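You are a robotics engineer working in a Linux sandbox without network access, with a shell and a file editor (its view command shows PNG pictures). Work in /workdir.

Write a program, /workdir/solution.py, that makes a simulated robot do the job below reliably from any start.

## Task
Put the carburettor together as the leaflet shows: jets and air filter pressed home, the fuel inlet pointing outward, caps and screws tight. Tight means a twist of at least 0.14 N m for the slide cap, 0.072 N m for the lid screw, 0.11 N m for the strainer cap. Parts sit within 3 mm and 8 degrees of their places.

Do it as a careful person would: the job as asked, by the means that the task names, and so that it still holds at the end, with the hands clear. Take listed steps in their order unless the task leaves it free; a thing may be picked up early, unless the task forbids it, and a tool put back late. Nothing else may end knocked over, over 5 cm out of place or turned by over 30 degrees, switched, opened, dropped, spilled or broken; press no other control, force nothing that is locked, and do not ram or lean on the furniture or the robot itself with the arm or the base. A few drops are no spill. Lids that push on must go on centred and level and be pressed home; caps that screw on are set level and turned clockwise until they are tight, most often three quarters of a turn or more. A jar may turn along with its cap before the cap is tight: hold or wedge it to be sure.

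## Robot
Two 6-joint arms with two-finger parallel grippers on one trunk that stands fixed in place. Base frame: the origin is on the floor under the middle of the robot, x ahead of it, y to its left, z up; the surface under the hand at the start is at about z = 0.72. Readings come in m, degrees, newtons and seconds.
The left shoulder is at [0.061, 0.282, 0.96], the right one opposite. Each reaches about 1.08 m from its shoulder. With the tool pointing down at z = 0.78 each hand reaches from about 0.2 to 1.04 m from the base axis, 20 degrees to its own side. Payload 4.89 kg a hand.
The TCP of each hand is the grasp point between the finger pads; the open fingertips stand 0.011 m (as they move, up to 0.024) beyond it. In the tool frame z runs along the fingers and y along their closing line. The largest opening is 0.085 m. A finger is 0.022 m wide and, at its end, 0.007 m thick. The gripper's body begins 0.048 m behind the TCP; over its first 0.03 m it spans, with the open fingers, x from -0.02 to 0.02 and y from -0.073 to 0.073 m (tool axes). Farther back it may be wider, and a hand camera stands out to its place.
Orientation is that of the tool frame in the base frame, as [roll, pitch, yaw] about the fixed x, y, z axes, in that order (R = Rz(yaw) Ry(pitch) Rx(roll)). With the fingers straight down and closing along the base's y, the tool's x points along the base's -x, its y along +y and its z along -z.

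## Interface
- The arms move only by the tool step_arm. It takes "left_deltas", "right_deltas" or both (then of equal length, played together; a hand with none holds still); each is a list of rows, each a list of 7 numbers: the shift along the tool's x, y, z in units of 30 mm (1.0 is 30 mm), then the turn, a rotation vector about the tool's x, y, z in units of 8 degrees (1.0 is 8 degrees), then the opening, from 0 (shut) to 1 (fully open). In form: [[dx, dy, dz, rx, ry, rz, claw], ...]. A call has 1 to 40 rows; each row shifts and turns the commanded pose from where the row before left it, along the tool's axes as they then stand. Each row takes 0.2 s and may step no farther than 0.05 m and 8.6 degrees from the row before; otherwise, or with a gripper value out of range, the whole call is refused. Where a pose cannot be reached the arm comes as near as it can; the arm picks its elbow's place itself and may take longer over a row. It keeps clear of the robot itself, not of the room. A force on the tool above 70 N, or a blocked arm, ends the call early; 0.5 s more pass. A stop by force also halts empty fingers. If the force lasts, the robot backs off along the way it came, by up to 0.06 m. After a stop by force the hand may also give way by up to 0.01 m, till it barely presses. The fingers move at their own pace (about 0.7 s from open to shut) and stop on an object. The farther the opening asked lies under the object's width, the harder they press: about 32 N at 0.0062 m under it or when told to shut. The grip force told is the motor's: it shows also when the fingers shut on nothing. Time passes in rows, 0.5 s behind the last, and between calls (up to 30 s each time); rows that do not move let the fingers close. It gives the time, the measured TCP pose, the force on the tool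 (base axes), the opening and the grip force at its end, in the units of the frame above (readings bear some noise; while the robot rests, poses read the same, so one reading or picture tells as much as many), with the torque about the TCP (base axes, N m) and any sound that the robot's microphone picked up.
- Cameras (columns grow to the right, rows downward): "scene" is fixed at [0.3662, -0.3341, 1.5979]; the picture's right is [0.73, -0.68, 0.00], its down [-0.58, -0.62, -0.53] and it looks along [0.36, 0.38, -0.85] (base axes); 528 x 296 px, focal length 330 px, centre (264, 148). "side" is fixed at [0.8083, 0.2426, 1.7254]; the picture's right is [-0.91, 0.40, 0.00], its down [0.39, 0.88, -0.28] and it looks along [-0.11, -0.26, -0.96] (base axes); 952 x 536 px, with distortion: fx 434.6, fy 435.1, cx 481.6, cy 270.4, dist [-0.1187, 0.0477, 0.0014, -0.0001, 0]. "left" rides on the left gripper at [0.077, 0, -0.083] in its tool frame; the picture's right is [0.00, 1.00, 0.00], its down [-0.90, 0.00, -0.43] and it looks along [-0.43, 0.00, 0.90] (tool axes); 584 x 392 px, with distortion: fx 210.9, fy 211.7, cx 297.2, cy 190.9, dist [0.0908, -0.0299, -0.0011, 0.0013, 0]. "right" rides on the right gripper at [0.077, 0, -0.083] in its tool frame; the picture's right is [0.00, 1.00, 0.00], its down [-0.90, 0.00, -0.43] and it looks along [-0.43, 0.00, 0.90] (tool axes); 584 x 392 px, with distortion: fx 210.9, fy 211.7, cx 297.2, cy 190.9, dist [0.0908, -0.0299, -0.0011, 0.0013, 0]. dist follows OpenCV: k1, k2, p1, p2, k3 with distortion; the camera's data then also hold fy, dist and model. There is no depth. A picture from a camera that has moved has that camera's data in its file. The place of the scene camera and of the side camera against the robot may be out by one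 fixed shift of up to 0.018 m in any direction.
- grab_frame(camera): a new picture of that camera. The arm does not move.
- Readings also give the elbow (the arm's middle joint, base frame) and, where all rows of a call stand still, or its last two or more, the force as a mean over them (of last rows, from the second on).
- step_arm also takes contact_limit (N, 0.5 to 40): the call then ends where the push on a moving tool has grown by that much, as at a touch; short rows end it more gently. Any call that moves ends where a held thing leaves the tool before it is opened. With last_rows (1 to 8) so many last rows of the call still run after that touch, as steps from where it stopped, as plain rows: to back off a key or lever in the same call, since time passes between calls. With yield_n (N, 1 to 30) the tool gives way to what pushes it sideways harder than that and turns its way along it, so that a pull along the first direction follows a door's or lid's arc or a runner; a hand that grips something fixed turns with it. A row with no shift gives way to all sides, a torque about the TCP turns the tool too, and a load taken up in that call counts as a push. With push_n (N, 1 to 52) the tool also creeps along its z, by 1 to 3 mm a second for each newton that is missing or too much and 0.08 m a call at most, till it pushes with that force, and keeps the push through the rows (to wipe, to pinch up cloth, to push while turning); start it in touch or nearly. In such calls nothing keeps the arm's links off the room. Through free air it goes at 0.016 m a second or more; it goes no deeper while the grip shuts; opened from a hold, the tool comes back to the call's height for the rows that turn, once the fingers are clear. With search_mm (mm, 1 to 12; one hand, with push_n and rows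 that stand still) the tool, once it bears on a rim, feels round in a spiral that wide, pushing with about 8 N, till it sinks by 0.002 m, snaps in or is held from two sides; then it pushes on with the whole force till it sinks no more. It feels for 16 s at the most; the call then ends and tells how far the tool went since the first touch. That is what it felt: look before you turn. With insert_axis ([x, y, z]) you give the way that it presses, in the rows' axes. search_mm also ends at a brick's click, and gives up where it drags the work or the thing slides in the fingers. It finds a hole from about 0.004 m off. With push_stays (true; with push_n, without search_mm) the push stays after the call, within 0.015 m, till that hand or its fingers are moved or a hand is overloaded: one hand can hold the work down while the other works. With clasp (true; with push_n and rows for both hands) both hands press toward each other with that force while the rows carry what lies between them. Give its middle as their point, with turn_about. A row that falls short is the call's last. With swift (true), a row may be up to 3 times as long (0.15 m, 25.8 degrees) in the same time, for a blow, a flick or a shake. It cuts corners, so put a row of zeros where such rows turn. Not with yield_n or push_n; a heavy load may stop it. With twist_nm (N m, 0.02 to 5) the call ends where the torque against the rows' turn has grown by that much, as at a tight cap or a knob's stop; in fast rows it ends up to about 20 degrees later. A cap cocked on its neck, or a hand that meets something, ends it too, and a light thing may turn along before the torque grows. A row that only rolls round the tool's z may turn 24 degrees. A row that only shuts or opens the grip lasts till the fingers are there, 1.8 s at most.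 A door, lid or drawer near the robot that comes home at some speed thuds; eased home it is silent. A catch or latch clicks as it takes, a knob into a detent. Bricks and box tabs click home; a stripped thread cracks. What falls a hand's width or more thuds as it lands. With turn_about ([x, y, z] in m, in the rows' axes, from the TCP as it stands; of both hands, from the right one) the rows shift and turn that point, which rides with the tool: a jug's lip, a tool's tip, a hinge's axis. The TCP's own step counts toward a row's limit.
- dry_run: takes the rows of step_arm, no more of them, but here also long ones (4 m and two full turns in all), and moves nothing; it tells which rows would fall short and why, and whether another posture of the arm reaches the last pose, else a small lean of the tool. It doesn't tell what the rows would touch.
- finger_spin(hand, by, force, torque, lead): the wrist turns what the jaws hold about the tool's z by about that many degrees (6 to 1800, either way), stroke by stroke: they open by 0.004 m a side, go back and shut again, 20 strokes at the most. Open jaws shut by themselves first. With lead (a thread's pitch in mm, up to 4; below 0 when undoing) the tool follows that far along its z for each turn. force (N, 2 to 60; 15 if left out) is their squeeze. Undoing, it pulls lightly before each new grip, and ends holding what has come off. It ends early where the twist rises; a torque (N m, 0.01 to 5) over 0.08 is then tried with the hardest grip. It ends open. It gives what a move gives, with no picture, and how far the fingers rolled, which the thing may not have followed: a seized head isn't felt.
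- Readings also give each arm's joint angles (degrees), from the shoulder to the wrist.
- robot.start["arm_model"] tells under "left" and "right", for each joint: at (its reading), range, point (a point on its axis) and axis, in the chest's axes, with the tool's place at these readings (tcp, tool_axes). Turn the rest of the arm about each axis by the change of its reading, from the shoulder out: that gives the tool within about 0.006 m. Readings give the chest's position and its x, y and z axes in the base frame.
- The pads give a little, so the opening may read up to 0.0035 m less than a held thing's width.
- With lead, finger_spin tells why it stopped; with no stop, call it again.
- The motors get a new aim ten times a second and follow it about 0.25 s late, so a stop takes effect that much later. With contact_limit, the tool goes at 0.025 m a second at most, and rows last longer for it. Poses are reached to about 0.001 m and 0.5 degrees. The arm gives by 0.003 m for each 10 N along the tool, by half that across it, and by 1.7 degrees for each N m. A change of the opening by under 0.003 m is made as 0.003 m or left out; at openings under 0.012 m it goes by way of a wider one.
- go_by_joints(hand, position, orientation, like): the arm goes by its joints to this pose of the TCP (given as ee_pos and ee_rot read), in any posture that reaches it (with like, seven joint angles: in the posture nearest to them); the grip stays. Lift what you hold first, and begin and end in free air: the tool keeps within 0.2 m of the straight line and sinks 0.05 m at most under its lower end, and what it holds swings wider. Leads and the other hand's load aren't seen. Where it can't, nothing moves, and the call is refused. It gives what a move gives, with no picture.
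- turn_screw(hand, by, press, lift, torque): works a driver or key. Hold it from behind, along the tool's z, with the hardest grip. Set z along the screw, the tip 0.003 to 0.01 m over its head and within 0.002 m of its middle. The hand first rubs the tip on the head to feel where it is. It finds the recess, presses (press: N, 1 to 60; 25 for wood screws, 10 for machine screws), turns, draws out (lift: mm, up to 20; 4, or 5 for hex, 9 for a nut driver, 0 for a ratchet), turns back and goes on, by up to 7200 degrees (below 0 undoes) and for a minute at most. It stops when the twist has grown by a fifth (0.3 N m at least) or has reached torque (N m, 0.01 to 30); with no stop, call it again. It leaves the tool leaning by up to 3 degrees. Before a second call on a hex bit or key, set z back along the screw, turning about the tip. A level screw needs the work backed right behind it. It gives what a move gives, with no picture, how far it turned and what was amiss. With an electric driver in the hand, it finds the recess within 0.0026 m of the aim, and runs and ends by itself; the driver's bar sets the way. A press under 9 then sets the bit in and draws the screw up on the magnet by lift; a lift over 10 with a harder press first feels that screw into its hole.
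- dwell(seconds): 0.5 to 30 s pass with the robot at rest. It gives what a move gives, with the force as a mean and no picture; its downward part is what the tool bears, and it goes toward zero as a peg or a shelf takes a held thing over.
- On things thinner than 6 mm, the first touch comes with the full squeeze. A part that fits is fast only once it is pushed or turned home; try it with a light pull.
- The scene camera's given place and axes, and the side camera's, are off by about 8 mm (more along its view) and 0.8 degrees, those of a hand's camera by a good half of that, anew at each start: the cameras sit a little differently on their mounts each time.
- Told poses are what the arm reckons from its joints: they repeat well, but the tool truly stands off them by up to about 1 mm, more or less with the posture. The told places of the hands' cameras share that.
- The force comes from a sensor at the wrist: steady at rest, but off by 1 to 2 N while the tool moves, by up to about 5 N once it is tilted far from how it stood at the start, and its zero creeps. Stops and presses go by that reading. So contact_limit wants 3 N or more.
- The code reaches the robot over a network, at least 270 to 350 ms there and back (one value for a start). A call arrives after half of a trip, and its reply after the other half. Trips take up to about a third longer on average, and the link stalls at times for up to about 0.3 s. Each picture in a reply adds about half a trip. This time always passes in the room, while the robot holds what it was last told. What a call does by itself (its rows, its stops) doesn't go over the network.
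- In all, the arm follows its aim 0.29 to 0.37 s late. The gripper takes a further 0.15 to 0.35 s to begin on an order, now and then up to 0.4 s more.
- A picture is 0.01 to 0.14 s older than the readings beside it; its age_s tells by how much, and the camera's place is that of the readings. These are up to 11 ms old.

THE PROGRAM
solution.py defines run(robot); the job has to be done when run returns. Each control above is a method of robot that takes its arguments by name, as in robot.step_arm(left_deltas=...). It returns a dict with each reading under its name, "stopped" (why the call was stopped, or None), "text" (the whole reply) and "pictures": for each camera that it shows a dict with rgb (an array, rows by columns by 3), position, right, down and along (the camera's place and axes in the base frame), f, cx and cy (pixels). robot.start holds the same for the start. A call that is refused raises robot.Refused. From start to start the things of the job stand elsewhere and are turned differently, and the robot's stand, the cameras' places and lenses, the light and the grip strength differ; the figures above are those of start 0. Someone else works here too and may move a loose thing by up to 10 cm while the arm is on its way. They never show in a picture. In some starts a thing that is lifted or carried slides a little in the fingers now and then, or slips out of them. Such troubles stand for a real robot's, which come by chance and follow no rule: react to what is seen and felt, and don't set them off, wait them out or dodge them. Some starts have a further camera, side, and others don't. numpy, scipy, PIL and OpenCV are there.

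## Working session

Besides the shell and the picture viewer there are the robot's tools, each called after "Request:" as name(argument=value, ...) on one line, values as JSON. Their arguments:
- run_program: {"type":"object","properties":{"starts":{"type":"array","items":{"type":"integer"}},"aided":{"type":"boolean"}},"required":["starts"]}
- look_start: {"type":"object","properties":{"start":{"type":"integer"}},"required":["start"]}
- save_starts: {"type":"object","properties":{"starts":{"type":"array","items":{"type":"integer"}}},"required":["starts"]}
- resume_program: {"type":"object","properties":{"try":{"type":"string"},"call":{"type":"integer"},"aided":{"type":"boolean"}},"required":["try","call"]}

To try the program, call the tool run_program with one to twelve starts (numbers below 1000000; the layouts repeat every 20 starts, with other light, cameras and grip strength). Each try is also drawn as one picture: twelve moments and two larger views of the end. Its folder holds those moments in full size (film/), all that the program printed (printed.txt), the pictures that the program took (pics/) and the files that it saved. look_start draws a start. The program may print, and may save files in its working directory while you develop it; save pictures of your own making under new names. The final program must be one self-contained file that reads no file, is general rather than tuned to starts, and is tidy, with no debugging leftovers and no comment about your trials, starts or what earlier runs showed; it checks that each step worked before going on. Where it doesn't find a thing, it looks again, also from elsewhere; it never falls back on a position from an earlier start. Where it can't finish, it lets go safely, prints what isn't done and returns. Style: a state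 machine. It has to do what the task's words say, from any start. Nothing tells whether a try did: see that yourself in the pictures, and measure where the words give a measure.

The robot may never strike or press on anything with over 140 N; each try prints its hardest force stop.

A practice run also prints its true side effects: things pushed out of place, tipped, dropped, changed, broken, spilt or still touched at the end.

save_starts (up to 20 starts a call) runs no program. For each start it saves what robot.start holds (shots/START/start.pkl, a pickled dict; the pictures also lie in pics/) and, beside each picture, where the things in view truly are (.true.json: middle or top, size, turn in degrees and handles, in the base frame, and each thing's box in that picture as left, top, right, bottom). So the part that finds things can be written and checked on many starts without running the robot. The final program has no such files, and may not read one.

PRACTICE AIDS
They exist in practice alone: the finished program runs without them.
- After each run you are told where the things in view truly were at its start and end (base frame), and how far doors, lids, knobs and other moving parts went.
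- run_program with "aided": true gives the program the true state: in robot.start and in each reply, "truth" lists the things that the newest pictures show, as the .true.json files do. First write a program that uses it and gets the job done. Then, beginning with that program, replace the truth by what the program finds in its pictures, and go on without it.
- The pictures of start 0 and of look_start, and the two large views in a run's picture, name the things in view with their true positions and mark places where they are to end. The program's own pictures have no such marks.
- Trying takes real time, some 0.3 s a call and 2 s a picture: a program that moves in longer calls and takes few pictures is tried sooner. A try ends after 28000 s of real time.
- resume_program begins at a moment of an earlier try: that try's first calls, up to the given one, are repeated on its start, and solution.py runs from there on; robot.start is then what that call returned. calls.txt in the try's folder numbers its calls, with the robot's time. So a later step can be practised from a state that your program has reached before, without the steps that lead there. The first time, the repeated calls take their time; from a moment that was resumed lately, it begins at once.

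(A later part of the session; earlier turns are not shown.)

```bash
cd /workdir && cat src/a_head.py src/c_vision.py
```

```text
"""Assembles the carburettor in the order of its leaflet.

The hand cameras are calibrated on the carburettor body. Every part is found by fitting a model of
its shape to several pictures, stood upright where needed, measured again in the fingers, fitted by
feel and then checked. Lengths are in metres, except in the shape tables, which are in millimetres.
"""
import copy
import itertools
from dataclasses import dataclass, field

import cv2
import numpy as np
from scipy.optimize import least_squares
from scipy.spatial.transform import Rotation

MM = 0.001
X, Y, Z = np.eye(3)
RANDOM = np.random.default_rng(1)


class Trouble(Exception):
    """A step went wrong in a way that another look and another try may cure."""


# --------------------------------------------------------------------------------------- geometry

def unit(v):
    v = np.asarray(v, float)
    return v / (np.linalg.norm(v, axis=-1, keepdims=True) + 1e-12)


def length(v):
    return np.linalg.norm(v, axis=-1)


def dot(a, b):
    return np.sum(a * b, axis=-1)


def angle(a, b):
    return np.degrees(np.arccos(np.clip(dot(unit(a), unit(b)), -1, 1)))


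def heading(degrees):
    a = np.radians(degrees)
    return np.stack([np.cos(a), np.sin(a), 0 * a], -1)


def turn(axis, degrees):
    return Rotation.from_rotvec(unit(axis) * np.radians(degrees)).as_matrix()


def swing(a, b):
    """The smallest rotation that takes direction a to direction b."""
    axis = np.cross(a, b)
    return turn(axis if length(axis) > 1e-9 else np.cross(a, [0.6, 0.8, 0.0]), angle(a, b))


def frame(z, toward_x):
    """Axes, as columns, with the given z and with x as near as may be to the other direction."""
    z = unit(z)
    y = unit(np.cross(z, toward_x))
    return np.stack([np.cross(y, z), y, z + 0 * y], -1)


class Pose:
    """A rigid placement: position p and axes R."""

    def __init__(self, p=(0, 0, 0), R=np.eye(3)):
        self.p, self.R = np.array(p, float), np.array(R, float)

    def __call__(self, points):
        return np.asarray(points) @ self.R.T + self.p

    def __mul__(self, other):
        return Pose(self(other.p), self.R @ other.R)

    def local(self, points):
        return (np.asarray(points) - self.p) @ self.R

    def inverse(self):
        return Pose(-self.R.T @ self.p, self.R.T)

    def shifted(self, by):
        return Pose(self.p + by, self.R)

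    def nudged(self, step):
        """Moved by step[:3] and turned in place by the rotation vector step[3:]."""
        return Pose(self.p + step[:3], Rotation.from_rotvec(step[3:]).as_matrix() @ self.R)

    def step_to(self, other):
        return np.r_[other.p - self.p, Rotation.from_matrix(other.R @ self.R.T).as_rotvec()]

    @property
    def axis(self):
        return self.R[:, 2]


# ----------------------------------------------------------------------------------------- vision

CHANNEL_WEIGHTS = np.float32([1.0, 3.0, 1.8])


@dataclass
class Solid:
    """A shape in its place."""
    shape: Shape
    pose: Pose

    @property
    def middle(self):
        return self.pose(self.shape.middle)

    @property
    def skin(self):
        return self.pose(self.shape.skin)

    def flipped(self):
        return Solid(self.shape, self.pose * Pose(2 * self.shape.middle, turn(X, 180)))

    def hides(self, eye, points):
        ranges, _ = self.shape.cast(self.pose.local(eye), self.pose.local(points))
        return ranges < length(points - eye) - 0.8 * MM


class View:
    """A picture of a hand camera, white-balanced so that the board's wood has no colour."""

    def __init__(self, picture, mount, wood, tool, width):
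        axes = np.transpose([picture["right"], picture["down"], picture["along"]])
        self.told = Pose(picture["position"], Rotation.from_matrix(axes).as_matrix())
        self.pose = self.told * mount
        self.focal = np.array([picture["f"], picture.get("fy", picture["f"])])
        self.centre = np.array([picture["cx"], picture["cy"]])
        self.lens = np.array(picture.get("dist", np.zeros(5)), float)
        self.rgb = picture["rgb"]
        self.fingers, self.width = Solid(gripper(width), tool), width
        self.clear = self.unmasked(self.fingers.shape.pieces[:9], tool, 5)
        self.balance(wood)

    def unmasked(self, pieces, pose, border=3):
        """Ones where the pieces do not cover the picture."""
        mask = np.ones(self.rgb.shape[:2], np.float32)
        for piece in pieces:
            pixels = self.project(pose(piece.cage), limit=6.0)
            pixels = pixels[pixels[:, 0] > -5000]
            if len(pixels) > 2:
                cv2.fillConvexPoly(mask, cv2.convexHull(np.int32(np.round(pixels))), 0)
        return cv2.erode(mask, np.ones((border, border), np.uint8))

    def without(self, solids):
        """The same view, blind to what the solids cover, but for the low wooden and green pieces."""
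        other = copy.copy(self)
        for solid in solids:
            pieces = [piece for piece in solid.shape.pieces if piece.colour not in (WOOD, GREEN) or piece.z1 > 0.03]
            other.clear = other.clear * self.unmasked(pieces, solid.pose)
        return other

    def balance(self, wood):
        """Derives a brightness and two colour channels, in which edges mix linearly."""
        def channels(rgb):
            red, green, blue = cv2.split(rgb.astype(np.float32) / np.float32(wood))
            return cv2.merge([(red + green) / 2, red - green, blue - green])

        self.wood = wood
        self.soft = cv2.GaussianBlur(channels(self.rgb), (0, 0), 0.7)
        unusual = [contrast(self.soft, channels(cv2.medianBlur(np.ascontiguousarray(self.rgb), size))) for size in (61, 161)]
        self.unusual, self.large_and_unusual = (u ** 2 / (u ** 2 + 0.15) for u in unusual)
        self.grains = {}

    def grain(self, blur):
        """Edge strength from 0 to 1, as a vector at twice the edge's angle, spread over blur pixels."""
        if not self.grains:
            across, upward = (cv2.Sobel(self.soft * CHANNEL_WEIGHTS, -1, *order) / 4 for order in ((1, 0), (0, 1)))
            power = dot(across, across) + dot(upward, upward) + 1e-9
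            strength = np.sqrt(power) / (self.soft[..., 0] + 0.15)
            strength = np.maximum(strength - 0.7 * cv2.medianBlur(strength, 5).clip(0, 0.06), 0)
            doubled = cv2.merge([dot(across, across) - dot(upward, upward), 2 * dot(across, upward)])
            self.grains[0] = doubled * (strength / (strength + 0.15) / power)[..., None]
        if blur not in self.grains:
            self.grains[blur] = cv2.GaussianBlur(self.grains[0], (0, 0), blur) * (1 + blur / 4)
        return self.grains[blur]

    def project(self, points, pose=None, limit=3.0):
        q = (pose or self.pose).local(points)
        depth = np.maximum(q[..., 2], 1e-4)
        x, y = q[..., 0] / depth, q[..., 1] / depth
        square = x * x + y * y
        r = np.minimum(square, 2.0)
        k1, k2, p1, p2, k3 = self.lens
        gain = 1 + r * (k1 + r * (k2 + r * k3))
        u = x * gain + 2 * p1 * x * y + p2 * (r + 2 * x * x)
        v = y * gain + 2 * p2 * x * y + p1 * (r + 2 * y * y)
        return np.where((square < limit)[..., None], np.stack([u, v], -1) * self.focal + self.centre, -9999.0)

    def rays(self, pixels):
        matrix = np.array([[self.focal[0], 0, self.centre[0]], [0, self.focal[1], self.centre[1]], [0, 0, 1]])
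        flat = cv2.undistortPoints(np.reshape(pixels, (-1, 1, 2)).astype(float), matrix, self.lens)[:, 0]
        return unit(np.c_[flat, np.ones(len(flat))]) @ self.pose.R.T

    def on_level(self, pixels, z):
        rays = self.rays(pixels)
        return self.pose.p + rays * ((z - self.pose.p[2]) / np.minimum(rays[:, 2], -0.05))[:, None]

    def sees(self, points):
        return sample(self.clear, self.project(points)) > 0.5

    def across(self, points, normals):
        """Where edge points lie in the picture, and the direction across the edge there."""
        pixels = self.project(points)
        along = unit(self.project(points + 1e-4 * np.cross(normals, unit(points - self.pose.p))) - pixels)
        across = np.stack([-along[..., 1], along[..., 0]], -1)
        return pixels, across * np.sign(dot(across, self.project(points + 1e-4 * normals) - pixels))[..., None]


def sample(image, pixels, smooth=cv2.INTER_LINEAR):
    """The image's values at any array of pixel positions; zero outside."""
    flat = np.reshape(pixels, (-1, 2)).astype(np.float32)
    padded = np.pad(flat, ((0, -len(flat) % 512 or 512), (0, 0))).reshape(-1, 512, 2)
    values = cv2.remap(image, padded, None, smooth).reshape(-1, *image.shape[2:])
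    return values[:len(flat)].reshape(pixels.shape[:-1] + image.shape[2:])


def contrast(a, b):
    """How far two samples differ for their brightness; colour counts for more, as shadows spare it."""
    change = (a - b) * CHANNEL_WEIGHTS
    return length(change) / ((a[..., 0] + b[..., 0]) / 2 + 0.15)


@dataclass
class Edges:
    """Edges found in one view for points of a model."""
    view: View
    points: np.ndarray
    found: np.ndarray
    across: np.ndarray
    weight: np.ndarray

    def misses(self, pose, camera=None):
        return dot(self.view.project(pose(self.points), camera) - self.found, self.across) * self.weight


def visible_outline(view, solid, others=()):
    outline = solid.shape.outline(solid.pose.local(view.pose.p))
    points = solid.pose(outline.points)
    height, width = view.clear.shape
    pixels = view.project(points)
    keep = np.all((pixels > 4) & (pixels < [width - 5, height - 5]), 1)
    for other in (view.fingers, *others):
        keep[keep] = ~other.hides(view.pose.p, points[keep])
    return outline[keep]


def find_edges(view, outline, pose, reach):
    """Looks across each edge of the outline, reach pixels to either side, for the picture's own edge."""
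    pixels, across = view.across(pose(outline.points), outline.normals @ pose.R.T)
    steps = np.arange(-reach - 0.75, reach + 0.76, 0.25)
    line = sample(view.soft, pixels[:, None] + steps[:, None] * across[:, None], cv2.INTER_CUBIC)
    change = length((line[:, 4:] - line[:, :-4]) * CHANNEL_WEIGHTS)
    strength = change / (line[:, :, 0].mean(1, keepdims=True) + 0.15)
    middle, offsets = strength[:, 1:-1], steps[3:-3]
    peaks = (middle >= strength[:, :-2]) & (middle > strength[:, 2:])
    merit = peaks * np.sqrt(middle) * np.exp(-0.5 * (offsets / reach) ** 2)
    rows, best = np.arange(len(merit)), merit.argmax(1)
    low, top, high = (strength[rows, best + k] for k in range(3))
    offset = offsets[best] + 0.125 * (high - low) / np.maximum(2 * top - low - high, 1e-6)
    keep = (merit[rows, best] > 0) & (top > 0.03)
    weight = np.sqrt(top / (top + 0.1))
    return Edges(view, outline.points[keep], (pixels + offset[:, None] * across)[keep], across[keep], weight[keep])


def robust_step(misses, spread, drift, scale):
    """Minimises misses(step), heeding outliers little, while drift + step stays within its spread."""
    step = np.zeros(len(spread))
    base = misses(step)
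    slopes = np.stack([(misses(1e-5 * e) - base) / 1e-5 for e in np.eye(len(spread))], 1)
    for _ in range(6):
        weight = 1 / (1 + ((base + slopes @ step) / scale) ** 2)
        normal = (slopes.T * weight) @ slopes + np.diag(1 / spread ** 2)
        step = -np.linalg.solve(normal, (slopes.T * weight) @ base + drift / spread ** 2)
    return step


def spread(shift_mm, turn_degrees):
    return np.r_[np.ones(3) * shift_mm * MM, np.ones(3) * np.radians(turn_degrees)]


def refine(solid, views, freedom, others=(), reaches=(3, 2, 1.5, 1.2), axes=np.eye(3)):
    """Fits the solid's pose to the edges in the views; also gives the share of its edges that were found.

    The freedom tells how far it may shift along, and turn about, each of the axes.
    """
    centre = Pose(solid.shape.middle)
    guess = now = solid.pose * centre
    back, basis = centre.inverse(), np.kron(np.eye(2), axes)
    outlines = []
    for count, reach in enumerate(reaches):
        if count % 2 == 0:
            outlines = [visible_outline(view, Solid(solid.shape, now * back), others) for view in views]
        edges = [find_edges(view, outline, now * back, reach) for view, outline in zip(views, outlines)]
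        step = robust_step(lambda s: np.concatenate([e.misses(now.nudged(basis @ s) * back) for e in edges]),
                           freedom, guess.step_to(now) @ basis, 0.3 * reach)
        now = now.nudged(basis @ step)
    hits = sum(np.sum(np.abs(e.misses(now * back)) < 0.7 * e.weight) for e in edges)
    return Solid(solid.shape, now * back), hits / max(sum(len(o.points) for o in outlines), 30)


def register(view, body, screens):
    """Corrects the camera's place by where the picture shows the carburettor body."""
    apparent, share = refine(Solid(BODY, body), [view], spread(1, 0.1), screens, (2.5, 1.5))
    if share > 0.3:
        view.pose = body * apparent.pose.inverse() * view.pose
    return view


def best_match(view, outline, pose, reach):
    """Where an outline's points lie in the picture once it is shifted and scaled onto the edges."""
    def merit(depth, shifts):
        pixels, across = view.across(pose(outline.points) + depth * sight, outline.normals @ pose.R.T)
        at = pixels + shifts[:, None]
        strength = contrast(sample(view.soft, at + across), sample(view.soft, at - across))
        score = np.mean(strength / (strength + 0.25), 1)
        return score.max(), shifts[score.argmax()], at[score.argmax()]

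    def grid(half, step):
        return np.array(list(itertools.product(np.arange(-half, half + 0.1, step), repeat=2)))

    sight = unit(pose(outline.points).mean(0) - view.pose.p)
    shift = max((merit(depth, grid(reach, 1.5)) for depth in (-8 * MM, 0, 8 * MM)), key=lambda m: m[0])[1]
    return max((merit(depth, shift + grid(4, 1)) for depth in np.arange(-16, 17, 2) * MM), key=lambda m: m[0])[2]


def calibrate(views, body, mount, height_known=False):
    """Solves for the camera's seat on the hand and the body's place from views of the body."""
    freedom = np.r_[spread(3, 0.2), spread((20, 20, 1e-4 if height_known else 20), (0.005, 0.005, 5))]
    for count, reach in enumerate((2, 1.5, 1.2, 1.2) if height_known else (None, 4, 3, 3, 2, 2, 1.5, 1.5, 1.2, 1.2)):
        if count in (0, 1, 5):
            outlines = [visible_outline(view, Solid(BODY, body)) for view in views]
        if reach is None:
            edges = []
            for view, outline in zip(views, outlines):
                few = outline[::len(outline.points) // 150 + 1]
                points, moved = few.points, best_match(view, few, body, 24)
                edges += [Edges(view, points, moved, np.tile(e, (len(points), 1)), 1.0) for e in np.eye(2)]
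        else:
            edges = [find_edges(view, outline, body, reach) for view, outline in zip(views, outlines)]
        drift = np.r_[Pose().step_to(mount), 0, 0, 0, Pose().step_to(body)[3:5], 0]
        step = robust_step(lambda s: np.concatenate([e.misses(body.nudged(s[6:]), e.view.told * mount.nudged(s[:6]))
                                                     for e in edges]), freedom, drift, 0.3 * (reach or 10))
        mount, body = mount.nudged(step[:6]), body.nudged(step[6:])
        for view in views:
            view.pose = view.told * mount
    misses = np.concatenate([np.abs(e.misses(body)) / e.weight for e in edges])
    return mount, body, np.sum(misses < 0.7) / sum(len(o.points) for o in outlines)


def find_plate(view, level):
    """How clearly the view shows the body's green plate, and the body's rough place."""
    cell = 4 * MM
    xs, ys = np.arange(0.3, 1.0, cell), np.arange(-0.5, 0.5, cell)
    pixels = view.project(np.stack(np.broadcast_arrays(xs[:, None], ys, level + 8 * MM), -1))
    red, green, blue = cv2.split(sample(view.rgb.astype(np.float32), pixels) + 8)
    greenness = np.clip(np.log(green / red) + 0.5 * np.log(green / blue), -0.1, 0.3) * sample(view.clear, pixels)
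    cells = np.arange(-32, 33) * cell
    cells = np.stack(np.broadcast_arrays(cells[:, None], cells, 4 * MM), -1)
    found = []
    for yaw in range(-40, 41, 2):
        gap = BODY.pieces[0].distance(cells @ turn(Z, yaw))
        inside, around = gap < 0, (gap > 0) & (gap < 0.03)
        scores = cv2.filter2D(greenness, -1, np.float32(inside / inside.sum() - around / around.sum()))
        i, j = np.unravel_index(scores.argmax(), scores.shape)
        found.append((scores[i, j], Pose((xs[i], ys[j], level), turn(Z, yaw))))
    return max(found, key=lambda option: option[0])


def wood_colour(views, body):
    """The board's colour as this camera renders it."""
    spots = body(np.array(list(itertools.product(np.arange(-140, 111, 10), np.arange(-250, 251, 10), [0]))) * MM)
    spots = spots[BODY.distance(body.local(spots)) > 0.03]
    return np.median(np.vstack([sample(view.rgb.astype(np.float32), view.project(spots[view.sees(spots)]))
                                for view in views]), 0)
```

```bash
cd /workdir && cat src/d_find.py src/f_parts.py
```

```text
# ---------------------------------------------------------------------------------- finding parts

# The tint of each colour against the wood: red less green, blue less green, and their spreads.
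TINTS = np.float32([(0, 0, 9, 9), (0.15, -0.52, 0.2, 0.21), (-0.14, 0.26, 0.1, 0.15), (-0.1, 0.05, 0.08, 0.14),
                    (0.65, 0, 0.3, 0.25), (-0.48, -0.25, 0.2, 0.2), (0.02, -0.03, 0.07, 0.09), (-0.1, 0.1, 0.2, 0.25)])
GOOD_MATCH, SURE_MATCH = 0.76, 0.84


def likeness(samples, colour):
    """How well samples of a view match a colour, from 0 to 1."""
    tint = TINTS[colour]
    off = (samples[..., 1:] / (samples[..., :1] + 0.05) - tint[..., :2]) / tint[..., 2:]
    return np.exp(-0.5 * dot(off, off))


class Ground:
    """The height of whatever loose parts may rest on, on a grid around the body."""

    CORNER, CELL, SIZE = np.array([-0.4, -0.56]), MM, (700, 1120)

    def __init__(self):
        self.heights = np.full(self.SIZE, -BOARD_THICKNESS)
        cells = np.moveaxis(np.indices(self.SIZE), 0, -1) * self.CELL + self.CORNER
        for piece in (BOARD, BODY.pieces[0], *(shape.pieces[0] for shape in FITTINGS)):
            middle = np.full(self.SIZE + (1,), (piece.z0 + piece.z1) / 2)
            self.heights[piece.distance(np.concatenate([cells, middle], -1)) < 0] = piece.z1

    def under(self, points):
        index = np.int32(np.round((points[..., :2] - self.CORNER) / self.CELL))
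        return self.heights[np.clip(index[..., 0], 0, self.SIZE[0] - 1), np.clip(index[..., 1], 0, self.SIZE[1] - 1)]

    def rest(self, shape, middles, axes):
        """The middles, in the body's frame, lowered or raised until the shape just touches."""
        skin = middles[:, None] + (shape.feelers - shape.middle) @ np.swapaxes(axes, 1, 2)
        return middles + np.max(self.under(skin) - skin[..., 2], 1)[:, None] * Z


def edge_fit(view, points, normals, colours, blur):
    """For outlines in many poses: how well each point lies on an edge of its colour, and whether it is in sight."""
    inward = normals * (-(1.4 + blur / 2) * length(view.pose.p - points[:, :1]) / view.focal[0])[..., None]
    pixels, inner = view.project(points), view.project(points + inward)
    x, y = np.moveaxis(unit(inner - pixels), -1, 0)
    grain = sample(view.grain(blur), pixels)
    edge = np.maximum(grain[..., 0] * (x * x - y * y) + grain[..., 1] * 2 * x * y, 0)
    return edge * likeness(sample(view.soft, inner), colours) - 0.1, sample(view.clear, inner)


def resemblance(shape, middles, axes, views, blur=0):
    """For many poses at once, how much more of the shape's edges and colours the views show than chance would."""
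    total, weights = np.zeros(len(middles)), 0.3
    for view in views:
        distance = length(view.pose.p - middles)
        toward = (view.pose.p - middles) / distance[:, None]
        local = np.einsum("nij,ni->nj", axes, toward)
        polar = np.minimum(angle(local, Z) // 10, 17)
        bearing = 0 if shape.is_round else np.round(np.degrees(np.arctan2(local[:, 1], local[:, 0])) / 20) % 18
        keys, which = np.unique(np.int32(polar * 18 + bearing), return_inverse=True)
        stock = [shape.stock_outline(divmod(int(key), 18)) for key in keys]
        points, normals, colours, extent = (np.stack(column)[which] for column in zip(*stock))
        placed = np.swapaxes(frame(axes[..., 2], toward + 1e-6 * X) if shape.is_round else axes, 1, 2)
        fit, seen = edge_fit(view, middles[:, None] + points @ placed, normals @ placed, colours, blur)
        nearness = 0.2 / distance.mean()
        total, weights = total + extent * nearness * np.mean(fit * seen, 1), weights + nearness * seen.mean()
    return total / weights


def best_views(views, point, count=4):
    """The nearest views that show the point."""
    around = point + np.vstack([0 * Z, heading(np.arange(0, 360, 60)) * 8 * MM])
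    showing = [view for view in views if np.sum(view.sees(around)) > 3]
    return sorted(showing, key=lambda view: length(view.pose.p - point))[:count]


def likely_spots(kind, views, room, count, around=None):
    """Places, in the body's frame, where the views agree that something of the part's colour stands."""
    xs, ys = np.arange(-0.36, 0.22, 3 * MM), np.arange(-0.48, 0.54, 3 * MM)
    if around:
        (x, y, _), radius = room.body.local(around[0]), around[1]
        xs, ys = (c + np.arange(-radius, radius, 3 * MM) for c in (x, y))
    cells = np.stack(np.broadcast_arrays(xs[:, None], ys, 0.0), -1)
    cells[..., 2] = GROUND.under(cells) + kind.spot_height
    points = room.body(cells)
    total, seen = np.zeros(cells.shape[:2]), np.zeros(cells.shape[:2])
    for view in views:
        unusual = view.large_and_unusual if kind.shape is FILTER else view.unusual
        marks = unusual * likeness(view.soft, kind.colour) * view.clear
        marks = cv2.GaussianBlur(marks, (0, 0), kind.shape.reach * 250)
        marks -= 0.7 * cv2.blur(marks, (int(kind.shape.reach * 4000),) * 2)
        pixels = view.project(points)
        weight = sample(view.clear, pixels) * (0.2 / length(points - view.pose.p)) ** 4
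        total, seen = total + weight * np.sqrt(np.maximum(sample(marks, pixels), 0)), seen + weight
    response = np.float32(total / (seen + 0.3))
    response[(room.leaflet.local(points)[..., 0] > 5 * MM) & (LEAFLET.distance(room.leaflet.local(points)) < 0.01)] = 0
    window = np.ones((2 * int(kind.shape.reach / (4 * MM)) + 1,) * 2, np.uint8)
    peaks = (response == cv2.dilate(response, window)) & (response > 0.1)
    return cells[peaks][np.argsort(-response[peaks])[:count]]


def attitudes(kind, on_edge):
    """Axes in which a part may come to rest; on an edge it may lean any way."""
    tilts = set(kind.tilts) | ({18, 36, 54, 72, 108, 126, 144} if on_edge else set())
    if not kind.shape.is_round:
        tilts = [tilt for tilt in tilts if tilt < 40]
    spins = [0] if kind.shape.is_round else range(0, 360, 15)
    return np.array([turn(heading(bearing), tilt) @ turn(Z, spin) for tilt in tilts for spin in spins
                     for bearing in np.arange(0, 360, 20 / max(np.sin(np.radians(tilt)), 0.05)
                                              * (1 if kind.shape.is_round else 1.5))])


def match_at(kind, spot, views, room):
    """The best resting pose for the part near a spot, with its score."""
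    shape, body = kind.shape, room.body
    views = best_views(views, body(spot))
    if len(views) < 2:
        return 0.0, None

    def scores(middles, axes, slack, using=views):
        middles = GROUND.rest(shape, middles, axes)
        blur = round(slack * view_scale * 2) / 2
        skin = body(middles[:, None] + (shape.feelers[:40] - shape.middle) @ np.swapaxes(axes, 1, 2))
        in_leaflet = np.maximum(-LEAFLET.distance(room.leaflet.local(skin)).min(1) - 3 * MM, 0)
        askew = np.abs(angle(axes[..., 2], Z)[:, None] - kind.tilts).min(1) > 10
        return middles, resemblance(shape, body(middles), body.R @ axes, using, blur) - in_leaflet / 0.03 - 0.025 * askew

    view_scale = views[0].focal[0] / length(views[0].pose.p - body(spot))
    surroundings = spot + heading(np.arange(0, 360, 20))[:, None] * np.linspace(0, shape.reach, 5)[:, None]
    on_edge = np.ptp(GROUND.under(surroundings)) > 0
    step = max(2 * MM, shape.reach / 6)
    shifts = np.array(list(itertools.product(range(-3, 4), range(-3, 4), [0]))) * step
    shifts, axes = shifts[length(shifts) < 3.2 * step], attitudes(kind, on_edge)
    middles, axes = np.tile(spot + shifts, (len(axes), 1)), np.repeat(axes, len(shifts), 0)
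    score = np.concatenate([scores(middles[k:k + 2000], axes[k:k + 2000], step / 2, views[:2])[1]
                            for k in range(0, len(axes), 2000)])
    best = np.argsort(-score)[:24]
    middles, axes = middles[best], axes[best]
    for shrink, survivors in ((1.0, 16), (0.7, 12), (0.5, 8), (0.35, 6), (0.25, 4), (0.18, 3), (0.12, 2), (0.08, 1)):
        brood = 240 // len(axes)
        jitter = RANDOM.normal(size=(len(axes) * brood, 6)) * shrink * (np.arange(len(axes) * brood) % brood > 0)[:, None]
        twist = Rotation.from_rotvec(jitter[:, 3:] * np.radians([8, 8, 8] if on_edge else [0, 0, 8]))
        axes = twist.as_matrix() @ np.repeat(axes, brood, 0)
        middles, score = scores(np.repeat(middles, brood, 0) + 0.6 * step * jitter[:, :3], axes,
                                max(shrink - 0.25, 0) * step / 2)
        best = score.reshape(-1, brood).argmax(1) + np.arange(0, len(score), brood)
        best = best[np.argsort(-score[best])[:survivors]]
        middles, axes, score = middles[best], axes[best], score[best]
    return score[0], Solid(shape, body * Pose(middles[0] - axes[0] @ shape.middle, axes[0]))


def fitness(solid, views, screens):
    """How clearly the views show the solid's edges and colours: near zero by chance, 0.1 to 0.5 where it is."""
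    outlines = [(view, visible_outline(view, solid, screens)) for view in views]
    fits = [edge_fit(view, solid.pose(outline.points)[None], outline.normals[None] @ solid.pose.R.T, outline.inner, 0)[0]
            for view, outline in outlines if len(outline.points)]
    return sum(fit.sum() for fit in fits) / max(sum(fit.size for fit in fits), 40)


def slipped(solid, tool, views, outlines, slide, swivel):
    """The best of many guesses at how a part has moved between the pads, given how far it may slide and swivel."""
    pivot = tool((finger_reach(0) - 5 * MM) * Z)
    usual = np.array([slide, 0.8 * MM, slide, np.radians(swivel) * min(1, 0.03 / solid.shape.reach)])
    steps = np.zeros((1, 4))
    for shrink, blur, survivors in ((1, 2, 30), (0.4, 1.5, 20), (0.25, 1, 10), (0.15, 0.5, 5), (0.08, 0, 1)):
        steps = np.repeat(steps, 1200 // len(steps), 0)
        steps = steps + RANDOM.normal(size=steps.shape) * usual * shrink
        turns = Rotation.from_rotvec(steps[:, 3:] * tool.R[:, 1]).as_matrix().swapaxes(1, 2)
        shifts = pivot + steps[:, :3] @ tool.R.T
        merit = -0.02 * (steps[:, 1] / MM) ** 2
        for view, outline in zip(views, outlines):
            if len(outline.points) > 5:
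                points = (solid.pose(outline.points) - pivot) @ turns + shifts[:, None]
                merit += edge_fit(view, points, outline.normals @ solid.pose.R.T @ turns, outline.inner, blur)[0].mean(1)
        best = np.argsort(-merit)[:survivors]
        steps, moved = steps[best], Pose(shifts[best[0]], turns[best[0]].T) * Pose(-pivot) * solid.pose
    return Solid(solid.shape, moved)


def track(solid, tool, views, screens):
    """Finds a held part again, trusting that it sits as before unless the views clearly say otherwise."""
    def merit(fit):
        seen, share = fit
        slide, swivel = length(seen.middle - solid.middle), angle(seen.pose.axis, solid.pose.axis)
        return (weight * (fitness(seen, views, screens) + 0.3 * share) - np.clip(0.015 * (slide / MM - 1.5), 0, 0.06)
                - np.clip(0.025 * (swivel - 0.7), 0, 0.09))

    outlines = [visible_outline(view, solid, screens) for view in views]
    weight = np.sqrt(max(sum(len(outline.points) for outline in outlines), 100) / 100)
    outlines = [outline[::len(outline.points) // 80 + 1] for outline in outlines]
    guesses = [solid] + [slipped(solid, tool, views, outlines, slide * MM, swivel)
                         for slide, swivel in ((1.5, 0), (5, 0), (1.5, 7), (3, 16), (7, 20))]
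    freedom = np.r_[MM, MM, MM, np.radians([0.3, 0.4, 1])]
    return max((refine(guess, views, freedom, screens, (2, 1.5, 1.2, 1.2), tool.R) for guess in guesses), key=merit)


def openness(solid, views):
    """Above zero where the views show the rim of the solid's bore, below zero where they ought to but do not."""
    piece, evidence = solid.shape.pieces[0], 0.0
    ring, normals, _ = piece.loops(MM)[1]
    outward = solid.pose.axis * (1 if piece.mouths[0] == piece.z1 else -1)
    points = solid.pose(ring + piece.mouths[0] * Z)
    for view in views:
        if angle(outward, view.pose.p - points[0]) < 70 and view.sees(points).all():
            pixels, across = view.across(points, normals @ solid.pose.R.T)
            steps = [sample(view.soft, pixels + k * across) for k in (-1.5, -0.5, 0.5, 1.5)]
            evidence += np.median(np.max([contrast(a, b) for a, b in zip(steps, steps[2:])], 0)) - 0.2
    return evidence


def find_leaflet(views, guess):
    """Slides and turns the leaflet on the bench until its foot and sides lie on the steps in brightness."""
    def merit(pose, rim, inward):
        points, total = pose(np.stack([rim + step * MM * inward for step in (2, -2, -10)])), 0.0
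        for view in views:
            pixels = view.project(points)
            light, seen = sample(view.soft, pixels)[..., 0] + 0.05, sample(view.clear, pixels).min(0)
            total += np.sum(seen * np.clip(np.log(light[0] / light[1:].max(0)), -0.1, 0.4))
        return total

    half = LEAFLET.size[1]
    foot = np.linspace(-0.7 * half * Y, 0.7 * half * Y, 40)
    sides = np.vstack([np.linspace(0.01 * Z, 0.2 * Z, 20) + side * half * Y for side in (-1, 1)])
    for shift, degrees, count in ((3 * MM, 1.5, 14), (0.7 * MM, 0.3, 4)):
        guess = max((guess.nudged(np.r_[i * shift, 0, 0, 0, 0, np.radians(j * degrees)])
                     for i, j in itertools.product(range(-count, count + 1), repeat=2)),
                    key=lambda pose: merit(pose, foot, Z))
    return max((guess.shifted(guess.R[:, 1] * shift) for shift in np.arange(-0.08, 0.08, 2 * MM)),
               key=lambda pose: merit(pose, sides, -np.sign(sides) * Y))


def sharpen(solid, views, room, screens):
    """Refines a resting part's pose; on flat ground only its place and heading are in doubt."""
    levels = GROUND.under(room.body.local(solid.skin))
    under = GROUND.under(room.body.local(solid.middle) + 3 * MM * heading(np.arange(0, 360, 90)))
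    upright, flat = Z * np.sign(solid.pose.axis[2]), np.ptp(levels) == 0
    if under.min() == levels.max() and angle(solid.pose.axis, upright) < 7:
        axes = swing(solid.pose.axis, upright) @ solid.pose.R
        pose = Pose(solid.middle - axes @ solid.shape.middle, axes)
        solid, flat = Solid(solid.shape, pose.shifted((under.min() - room.height(pose(solid.shape.skin)).min()) * Z)), True
    freedom = np.r_[1.5 * MM, 1.5 * MM, 0.5 * MM, np.radians([0.2, 0.2, 4])] if flat else spread(1.5, 4)
    return refine(solid, views, freedom, screens, (3, 3, 2, 2, 1.5, 1.2))


def find(kind, views, room, screens, around=None, count=30):
    """The best match for a kind of part in the views, with its score."""
    def verified(score, solid):
        near = best_views(views, solid.middle)
        if kind.shape in (SLIDE, STRAINER_CAP):
            solid = max(solid, solid.flipped(), key=lambda way: openness(way, near))
        if kind.two_ended and solid.pose.axis[2] < 0:
            solid = solid.flipped()
        solid, share = sharpen(solid, near, room, screens) if near else (solid, 0.0)
        return score + share, solid

    def merit(match):
        return match[1] and match[0] * 0.9 ** kind.doubts(match[1].middle) or 0.0

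    spots, best = likely_spots(kind, views, room, count, around), (0.0, None)
    for first in range(0, len(spots), 6):
        found = [match_at(kind, spot, views, room) for spot in spots[first:first + 6]]
        found = sorted((match for match in found if match[1] and match[0] > 0.08), key=merit, reverse=True)[:2]
        best = max([best] + [verified(*match) for match in found], key=merit)
        if merit(best) > SURE_MATCH:
            break
    return best


GROUND = Ground()


# -------------------------------------------------------------------------------- parts and grips

SCREW_TRAVEL = 4 * MM
STROKE = 145
FLANK_ANGLE = 34.5
DROP, PRESS, CAP, FLANGE, TOOL = "drop", "press", "cap", "flange", "tool"
READY, PASSING, ROUGH = "ready", "passing", "rough"
PAD = 11 * MM


@dataclass(eq=False)
class Part:
    """A loose thing: how it looks, how it is gripped and where it belongs. Heights count from its foot."""
    name: str
    shape: Shape
    colour: int             # the colour that first gives it away
    spot_height: float      # how high that colour stands over the ground
    tilts: tuple            # how it may rest on flat ground, in degrees from upright
    top: tuple              # for the grip from above: where the fingertips end, and its width there
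    stem: tuple             # for the grip that passes it on: where the fingers end, and its width there
    belly: tuple            # where it is easiest to take, and its width there
    fit: str                # how it is secured
    seat: tuple             # where its foot belongs, in the body's frame
    entry: float            # how high its foot is as it first meets the carburettor
    release: float          # how high its foot is as the fingers let go
    crown: float            # how high a fingertip is that touches it once it is home
    torque: float = 0.0     # the twist that it is tightened to
    two_ended: bool = False
    solid: Solid = None     # where it was last seen
    holder: "Hand" = None
    placed: bool = False    # let go of on its seat, but not yet checked
    done: bool = False
    tight: bool = False
    setbacks: int = 0
    false_leads: list = field(default_factory=list)     # places where it was sought in vain

    def __post_init__(self):
        for name in ("spot_height", "top", "stem", "belly", "seat", "entry", "release", "crown"):
            setattr(self, name, np.multiply(getattr(self, name), MM))

    def doubts(self, point):
        """How often it was sought in vain at this point."""
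        return sum(length(point - lead) < 0.012 for lead in self.false_leads)


def make_parts():
    """The parts in the leaflet's order."""
    screws = [Part(f"{side} lid screw", SCREW, GREY, 4, (80, 180), (13.8, 8.7), (10.5, 4), (16, 8.7),
                   DROP, (x, 54, 71), 80, 70.5, 89, 0.18) for side, x in (("near", -30), ("far", 30))]
    return [
        Part("throttle slide", SLIDE, BRASS, 16, (0, 90, 180), (26, 19), (23, 19), (18, 19),
             DROP, (0, 0, 42), 85.5, 61, 85.5),
        Part("spring", SPRING, GREY, 12, (0, 90), (22, 11), (20, 11), (16, 11),
             DROP, (0, 0, 56), 85.5, 65, 88, two_ended=True),
        Part("slide cap", SLIDE_CAP, GREY, 12, (0, 146), (4, 34), (6, 34), (7, 34),
             CAP, (0, 0, 78), 88, 81, 100, 0.2),
        Part("main jet", MAIN_JET, BRASS, 5, (84,), (26, 11), (20.5, 5.3), (30, 11),
             PRESS, (14, -34, 41.5), 64.5, 48, 78.4),
        Part("idle jet", IDLE_JET, BRASS, 4, (90,), (18.5, 8), (13.5, 4), (22.5, 8),
             PRESS, (-14, -34, 49.5), 64.5, 55, 78.4),
        Part("float", FLOAT, CREAM, 20, (0, 90), (16, 30), (13, 30), (12, 30),
             DROP, (0, 54, 40), 76.8, 62.5, 74),
        Part("gasket", GASKET, RED, 8, (0,), (-5, 48), (0, 48), (0, 48),
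             FLANGE, (0, 54, 73.3), 78.5, 78.8, 76.8, two_ended=True),
        Part("lid", LID, GREY, 8, (0,), (23.5, 18), (0, 48), (28, 18),
             FLANGE, (0, 54, 74.8), 76.8, 74.8, 106.8),
        *screws,
        Part("screwdriver", SCREWDRIVER, GREEN, 22, (86.5,), (170, 32), (162, 32), (155, 32),
             TOOL, (0, 0, 0), 89, 89, 0),
        Part("strainer", STRAINER, CREAM, 12, (0, 90), (13, 12), (10, 12), (10, 12),
             DROP, (0, 54, 94), 106.8, 96, 114, two_ended=True),
        Part("strainer cap", STRAINER_CAP, BRASS, 12, (0, 90, 180), (8, 26), (6, 26), (9.5, 26),
             CAP, (0, 54, 99.4), 106.8, 102.4, 118.4, 0.16),
        Part("air filter", FILTER, GREY, 40, (0, 90), (30, 56), (26, 56), (28, 56),
             PRESS, (-52, 0, 61.5), 72.3, 65, 104.5)]


@dataclass
class Grip:
    """A way to take a part: what it serves, the tool's pose and the widths shut and open."""
    purpose: str
    pose: Pose
    width: float
    cost: float = 0.0
    opening: float = 0.0
    grounded: bool = False


def tips_at(point, axes, width):
    """The tool pose that puts the middle between the fingertips at a point."""
    return Pose(point - finger_reach(width) * axes[:, 2], axes)


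def ready_grips(part, solid):
    """Grips along the part's axis, with which it can be fitted; the deeper, the better."""
    height, width = part.top
    if part.shape is GASKET:
        ways = itertools.product((-20, 20, 160, 200), (-5 * MM, 5 * MM), [0])
    else:
        ways = itertools.product(range(0, 360, 90 if part.fit == TOOL else 15), [0], (0, 0.15, 0.3))
    for spin, shift, shallower in ways:
        along = solid.pose.R @ heading(spin)
        point = solid.pose((height + shallower * (part.shape.skin[:, 2].max() - height)) * Z) + shift * along
        yield Grip(READY, tips_at(point, frame(-solid.pose.axis, along), width), width, 7 * shallower)


def foot_grips(part, solid):
    """Grips on the foot of a part that stands on its head."""
    height, width = part.stem
    for spin in range(0, 360, 15):
        axes = frame(solid.pose.axis, solid.pose.R @ heading(spin))
        yield Grip(PASSING, tips_at(solid.pose(min(height, 12 * MM) * Z), axes, width), width)


def return_grips(part, solid):
    """Grips across the screwdriver's handle, from the side that lay upward."""
    height, width = part.stem
    for forward, flip in itertools.product((0, 5, 10, 15), (1, -1)):
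        axes = frame(-solid.pose.R[:, 0], flip * solid.pose.axis)
        point = solid.pose((height - PAD - forward * MM) * Z) + axes[:, 2] * width / 3
        yield Grip(PASSING, tips_at(point, axes, width), width, forward / 10)


def crosswise(axis, leans, pitches):
    """Tool axes, near to straight down, whose fingers close across an axis; each with its lean and pitch."""
    level = unit(np.cross(Z, axis + 1e-6 * X))
    for lean, pitch, flip in itertools.product(leans, pitches, (1, -1)):
        closing = flip * turn(axis, lean) @ level
        pointing = turn(closing, pitch) @ unit(dot(Z, closing) * closing - Z)
        yield frame(pointing, np.cross(closing, pointing)), lean, pitch


def sunk(grip, room, deepest):
    """Pushes a grip along the fingers as far as the ground allows, and tells how far that is."""
    fingers = np.vstack([gripper(width).skin for width in (grip.width, grip.width + 10 * MM)])
    fingers = fingers[fingers[:, 2] > 0]
    depth = min(deepest, (room.headroom(grip.pose(fingers)) - 0.3 * MM) / -grip.pose.axis[2])
    grip.pose, grip.grounded = grip.pose.shifted(depth * grip.pose.axis), depth < deepest
    return depth


def stem_grips(part, solid, room):
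    """Grips across a lying part that leave its head free for the other hand."""
    height, width = part.stem
    axis = solid.pose.axis
    for axes, lean, pitch in crosswise(axis, (0, 8, -8, 16, -16, 26, -26), (0, 8, -8, 16, -16, 26, -26, 38, -38)):
        rise = -dot(axis, axes[:, 2])
        if abs(rise) < 0.3:
            edge = solid.pose((height - 12 * MM * max(rise, 0) - 3 * MM * abs(rise)) * Z)
            grip = Grip(PASSING, tips_at(edge - PAD * np.sign(dot(axis, axes[:, 0])) * axes[:, 0], axes, width), width)
            depth = sunk(grip, room, width / 3 + 3 * MM)
            depth = min(depth, depth - 6 * MM * rise)
            grip.cost = (abs(lean) + abs(pitch)) / 16 + 3 * abs(rise) + 2 * max(2 - depth / MM, 0)
            if depth > 0.9 * MM:
                yield grip


def rough_grips(part, solid, room):
    """Any grips that will do to lift a part out of an awkward place."""
    height, width = part.belly
    axis, extent = solid.pose.axis, np.ptp(part.shape.skin[:, 2])
    ways = [(axes, solid.pose(height * Z), width, abs(lean) + abs(pitch))
            for axes, lean, pitch in crosswise(axis, (0, 12, -12, 24, -24), (0, 15, -15))]
    if abs(axis[2]) < 0.3 and extent < 0.06:
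        ways += [(frame(turn(axis, lean) @ -Z, flip * np.cross(axis, Z)), solid.middle, extent, 20 + abs(lean))
                 for lean in (0, 15, -15) for flip in (1, -1)]
    for (axes, point, width, slant), shift in itertools.product(ways, (0, 4, -4, 7.5, -7.5)):
        grip = Grip(ROUGH, tips_at(point + shift * MM * axes[:, 0], axes, width), width, slant / 16 + abs(shift) / 5)
        if sunk(grip, room, 5 * MM) > 1.5 * MM:
            yield grip


def lies_between(grip, solid):
    """Whether the pads would close on the part at the expected width and on nothing wider."""
    x, y, z = grip.pose.local(solid.skin).T
    between = (np.abs(x) < PAD) & (z < finger_reach(grip.width))
    return between.any() and np.abs(y[between]).max() < grip.width / 2 + 2.2 * MM


def best_grip(hand, part, grips):
    """The grip with the most room around it, and how wide to open for it; None if there is no room."""
    best, best_merit = None, -np.inf
    checkers = {}
    for grip in sorted(grips, key=lambda grip: grip.cost):
        if best_merit >= 8 - grip.cost:
            break
        if not lies_between(grip, part.solid):
            continue
        for slack in (12 * MM, 8 * MM, 5 * MM):
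            opening = min(grip.width + slack, FULL_OPENING)
            if opening not in checkers:
                checkers[opening] = hand.checker([part], opening, floor=not grip.grounded)
            spare = min(checkers[opening](grip.pose.shifted(-back * grip.pose.axis)) for back in (0, 0.015, 0.04))
            merit = min(spare / MM, 5) + slack / (4 * MM) - grip.cost
            if spare > 0.6 * MM and merit > best_merit:
                best, best_merit, grip.opening = grip, merit, opening
            if spare > 5 * MM or spare < -5 * MM:
                break
    return best
```

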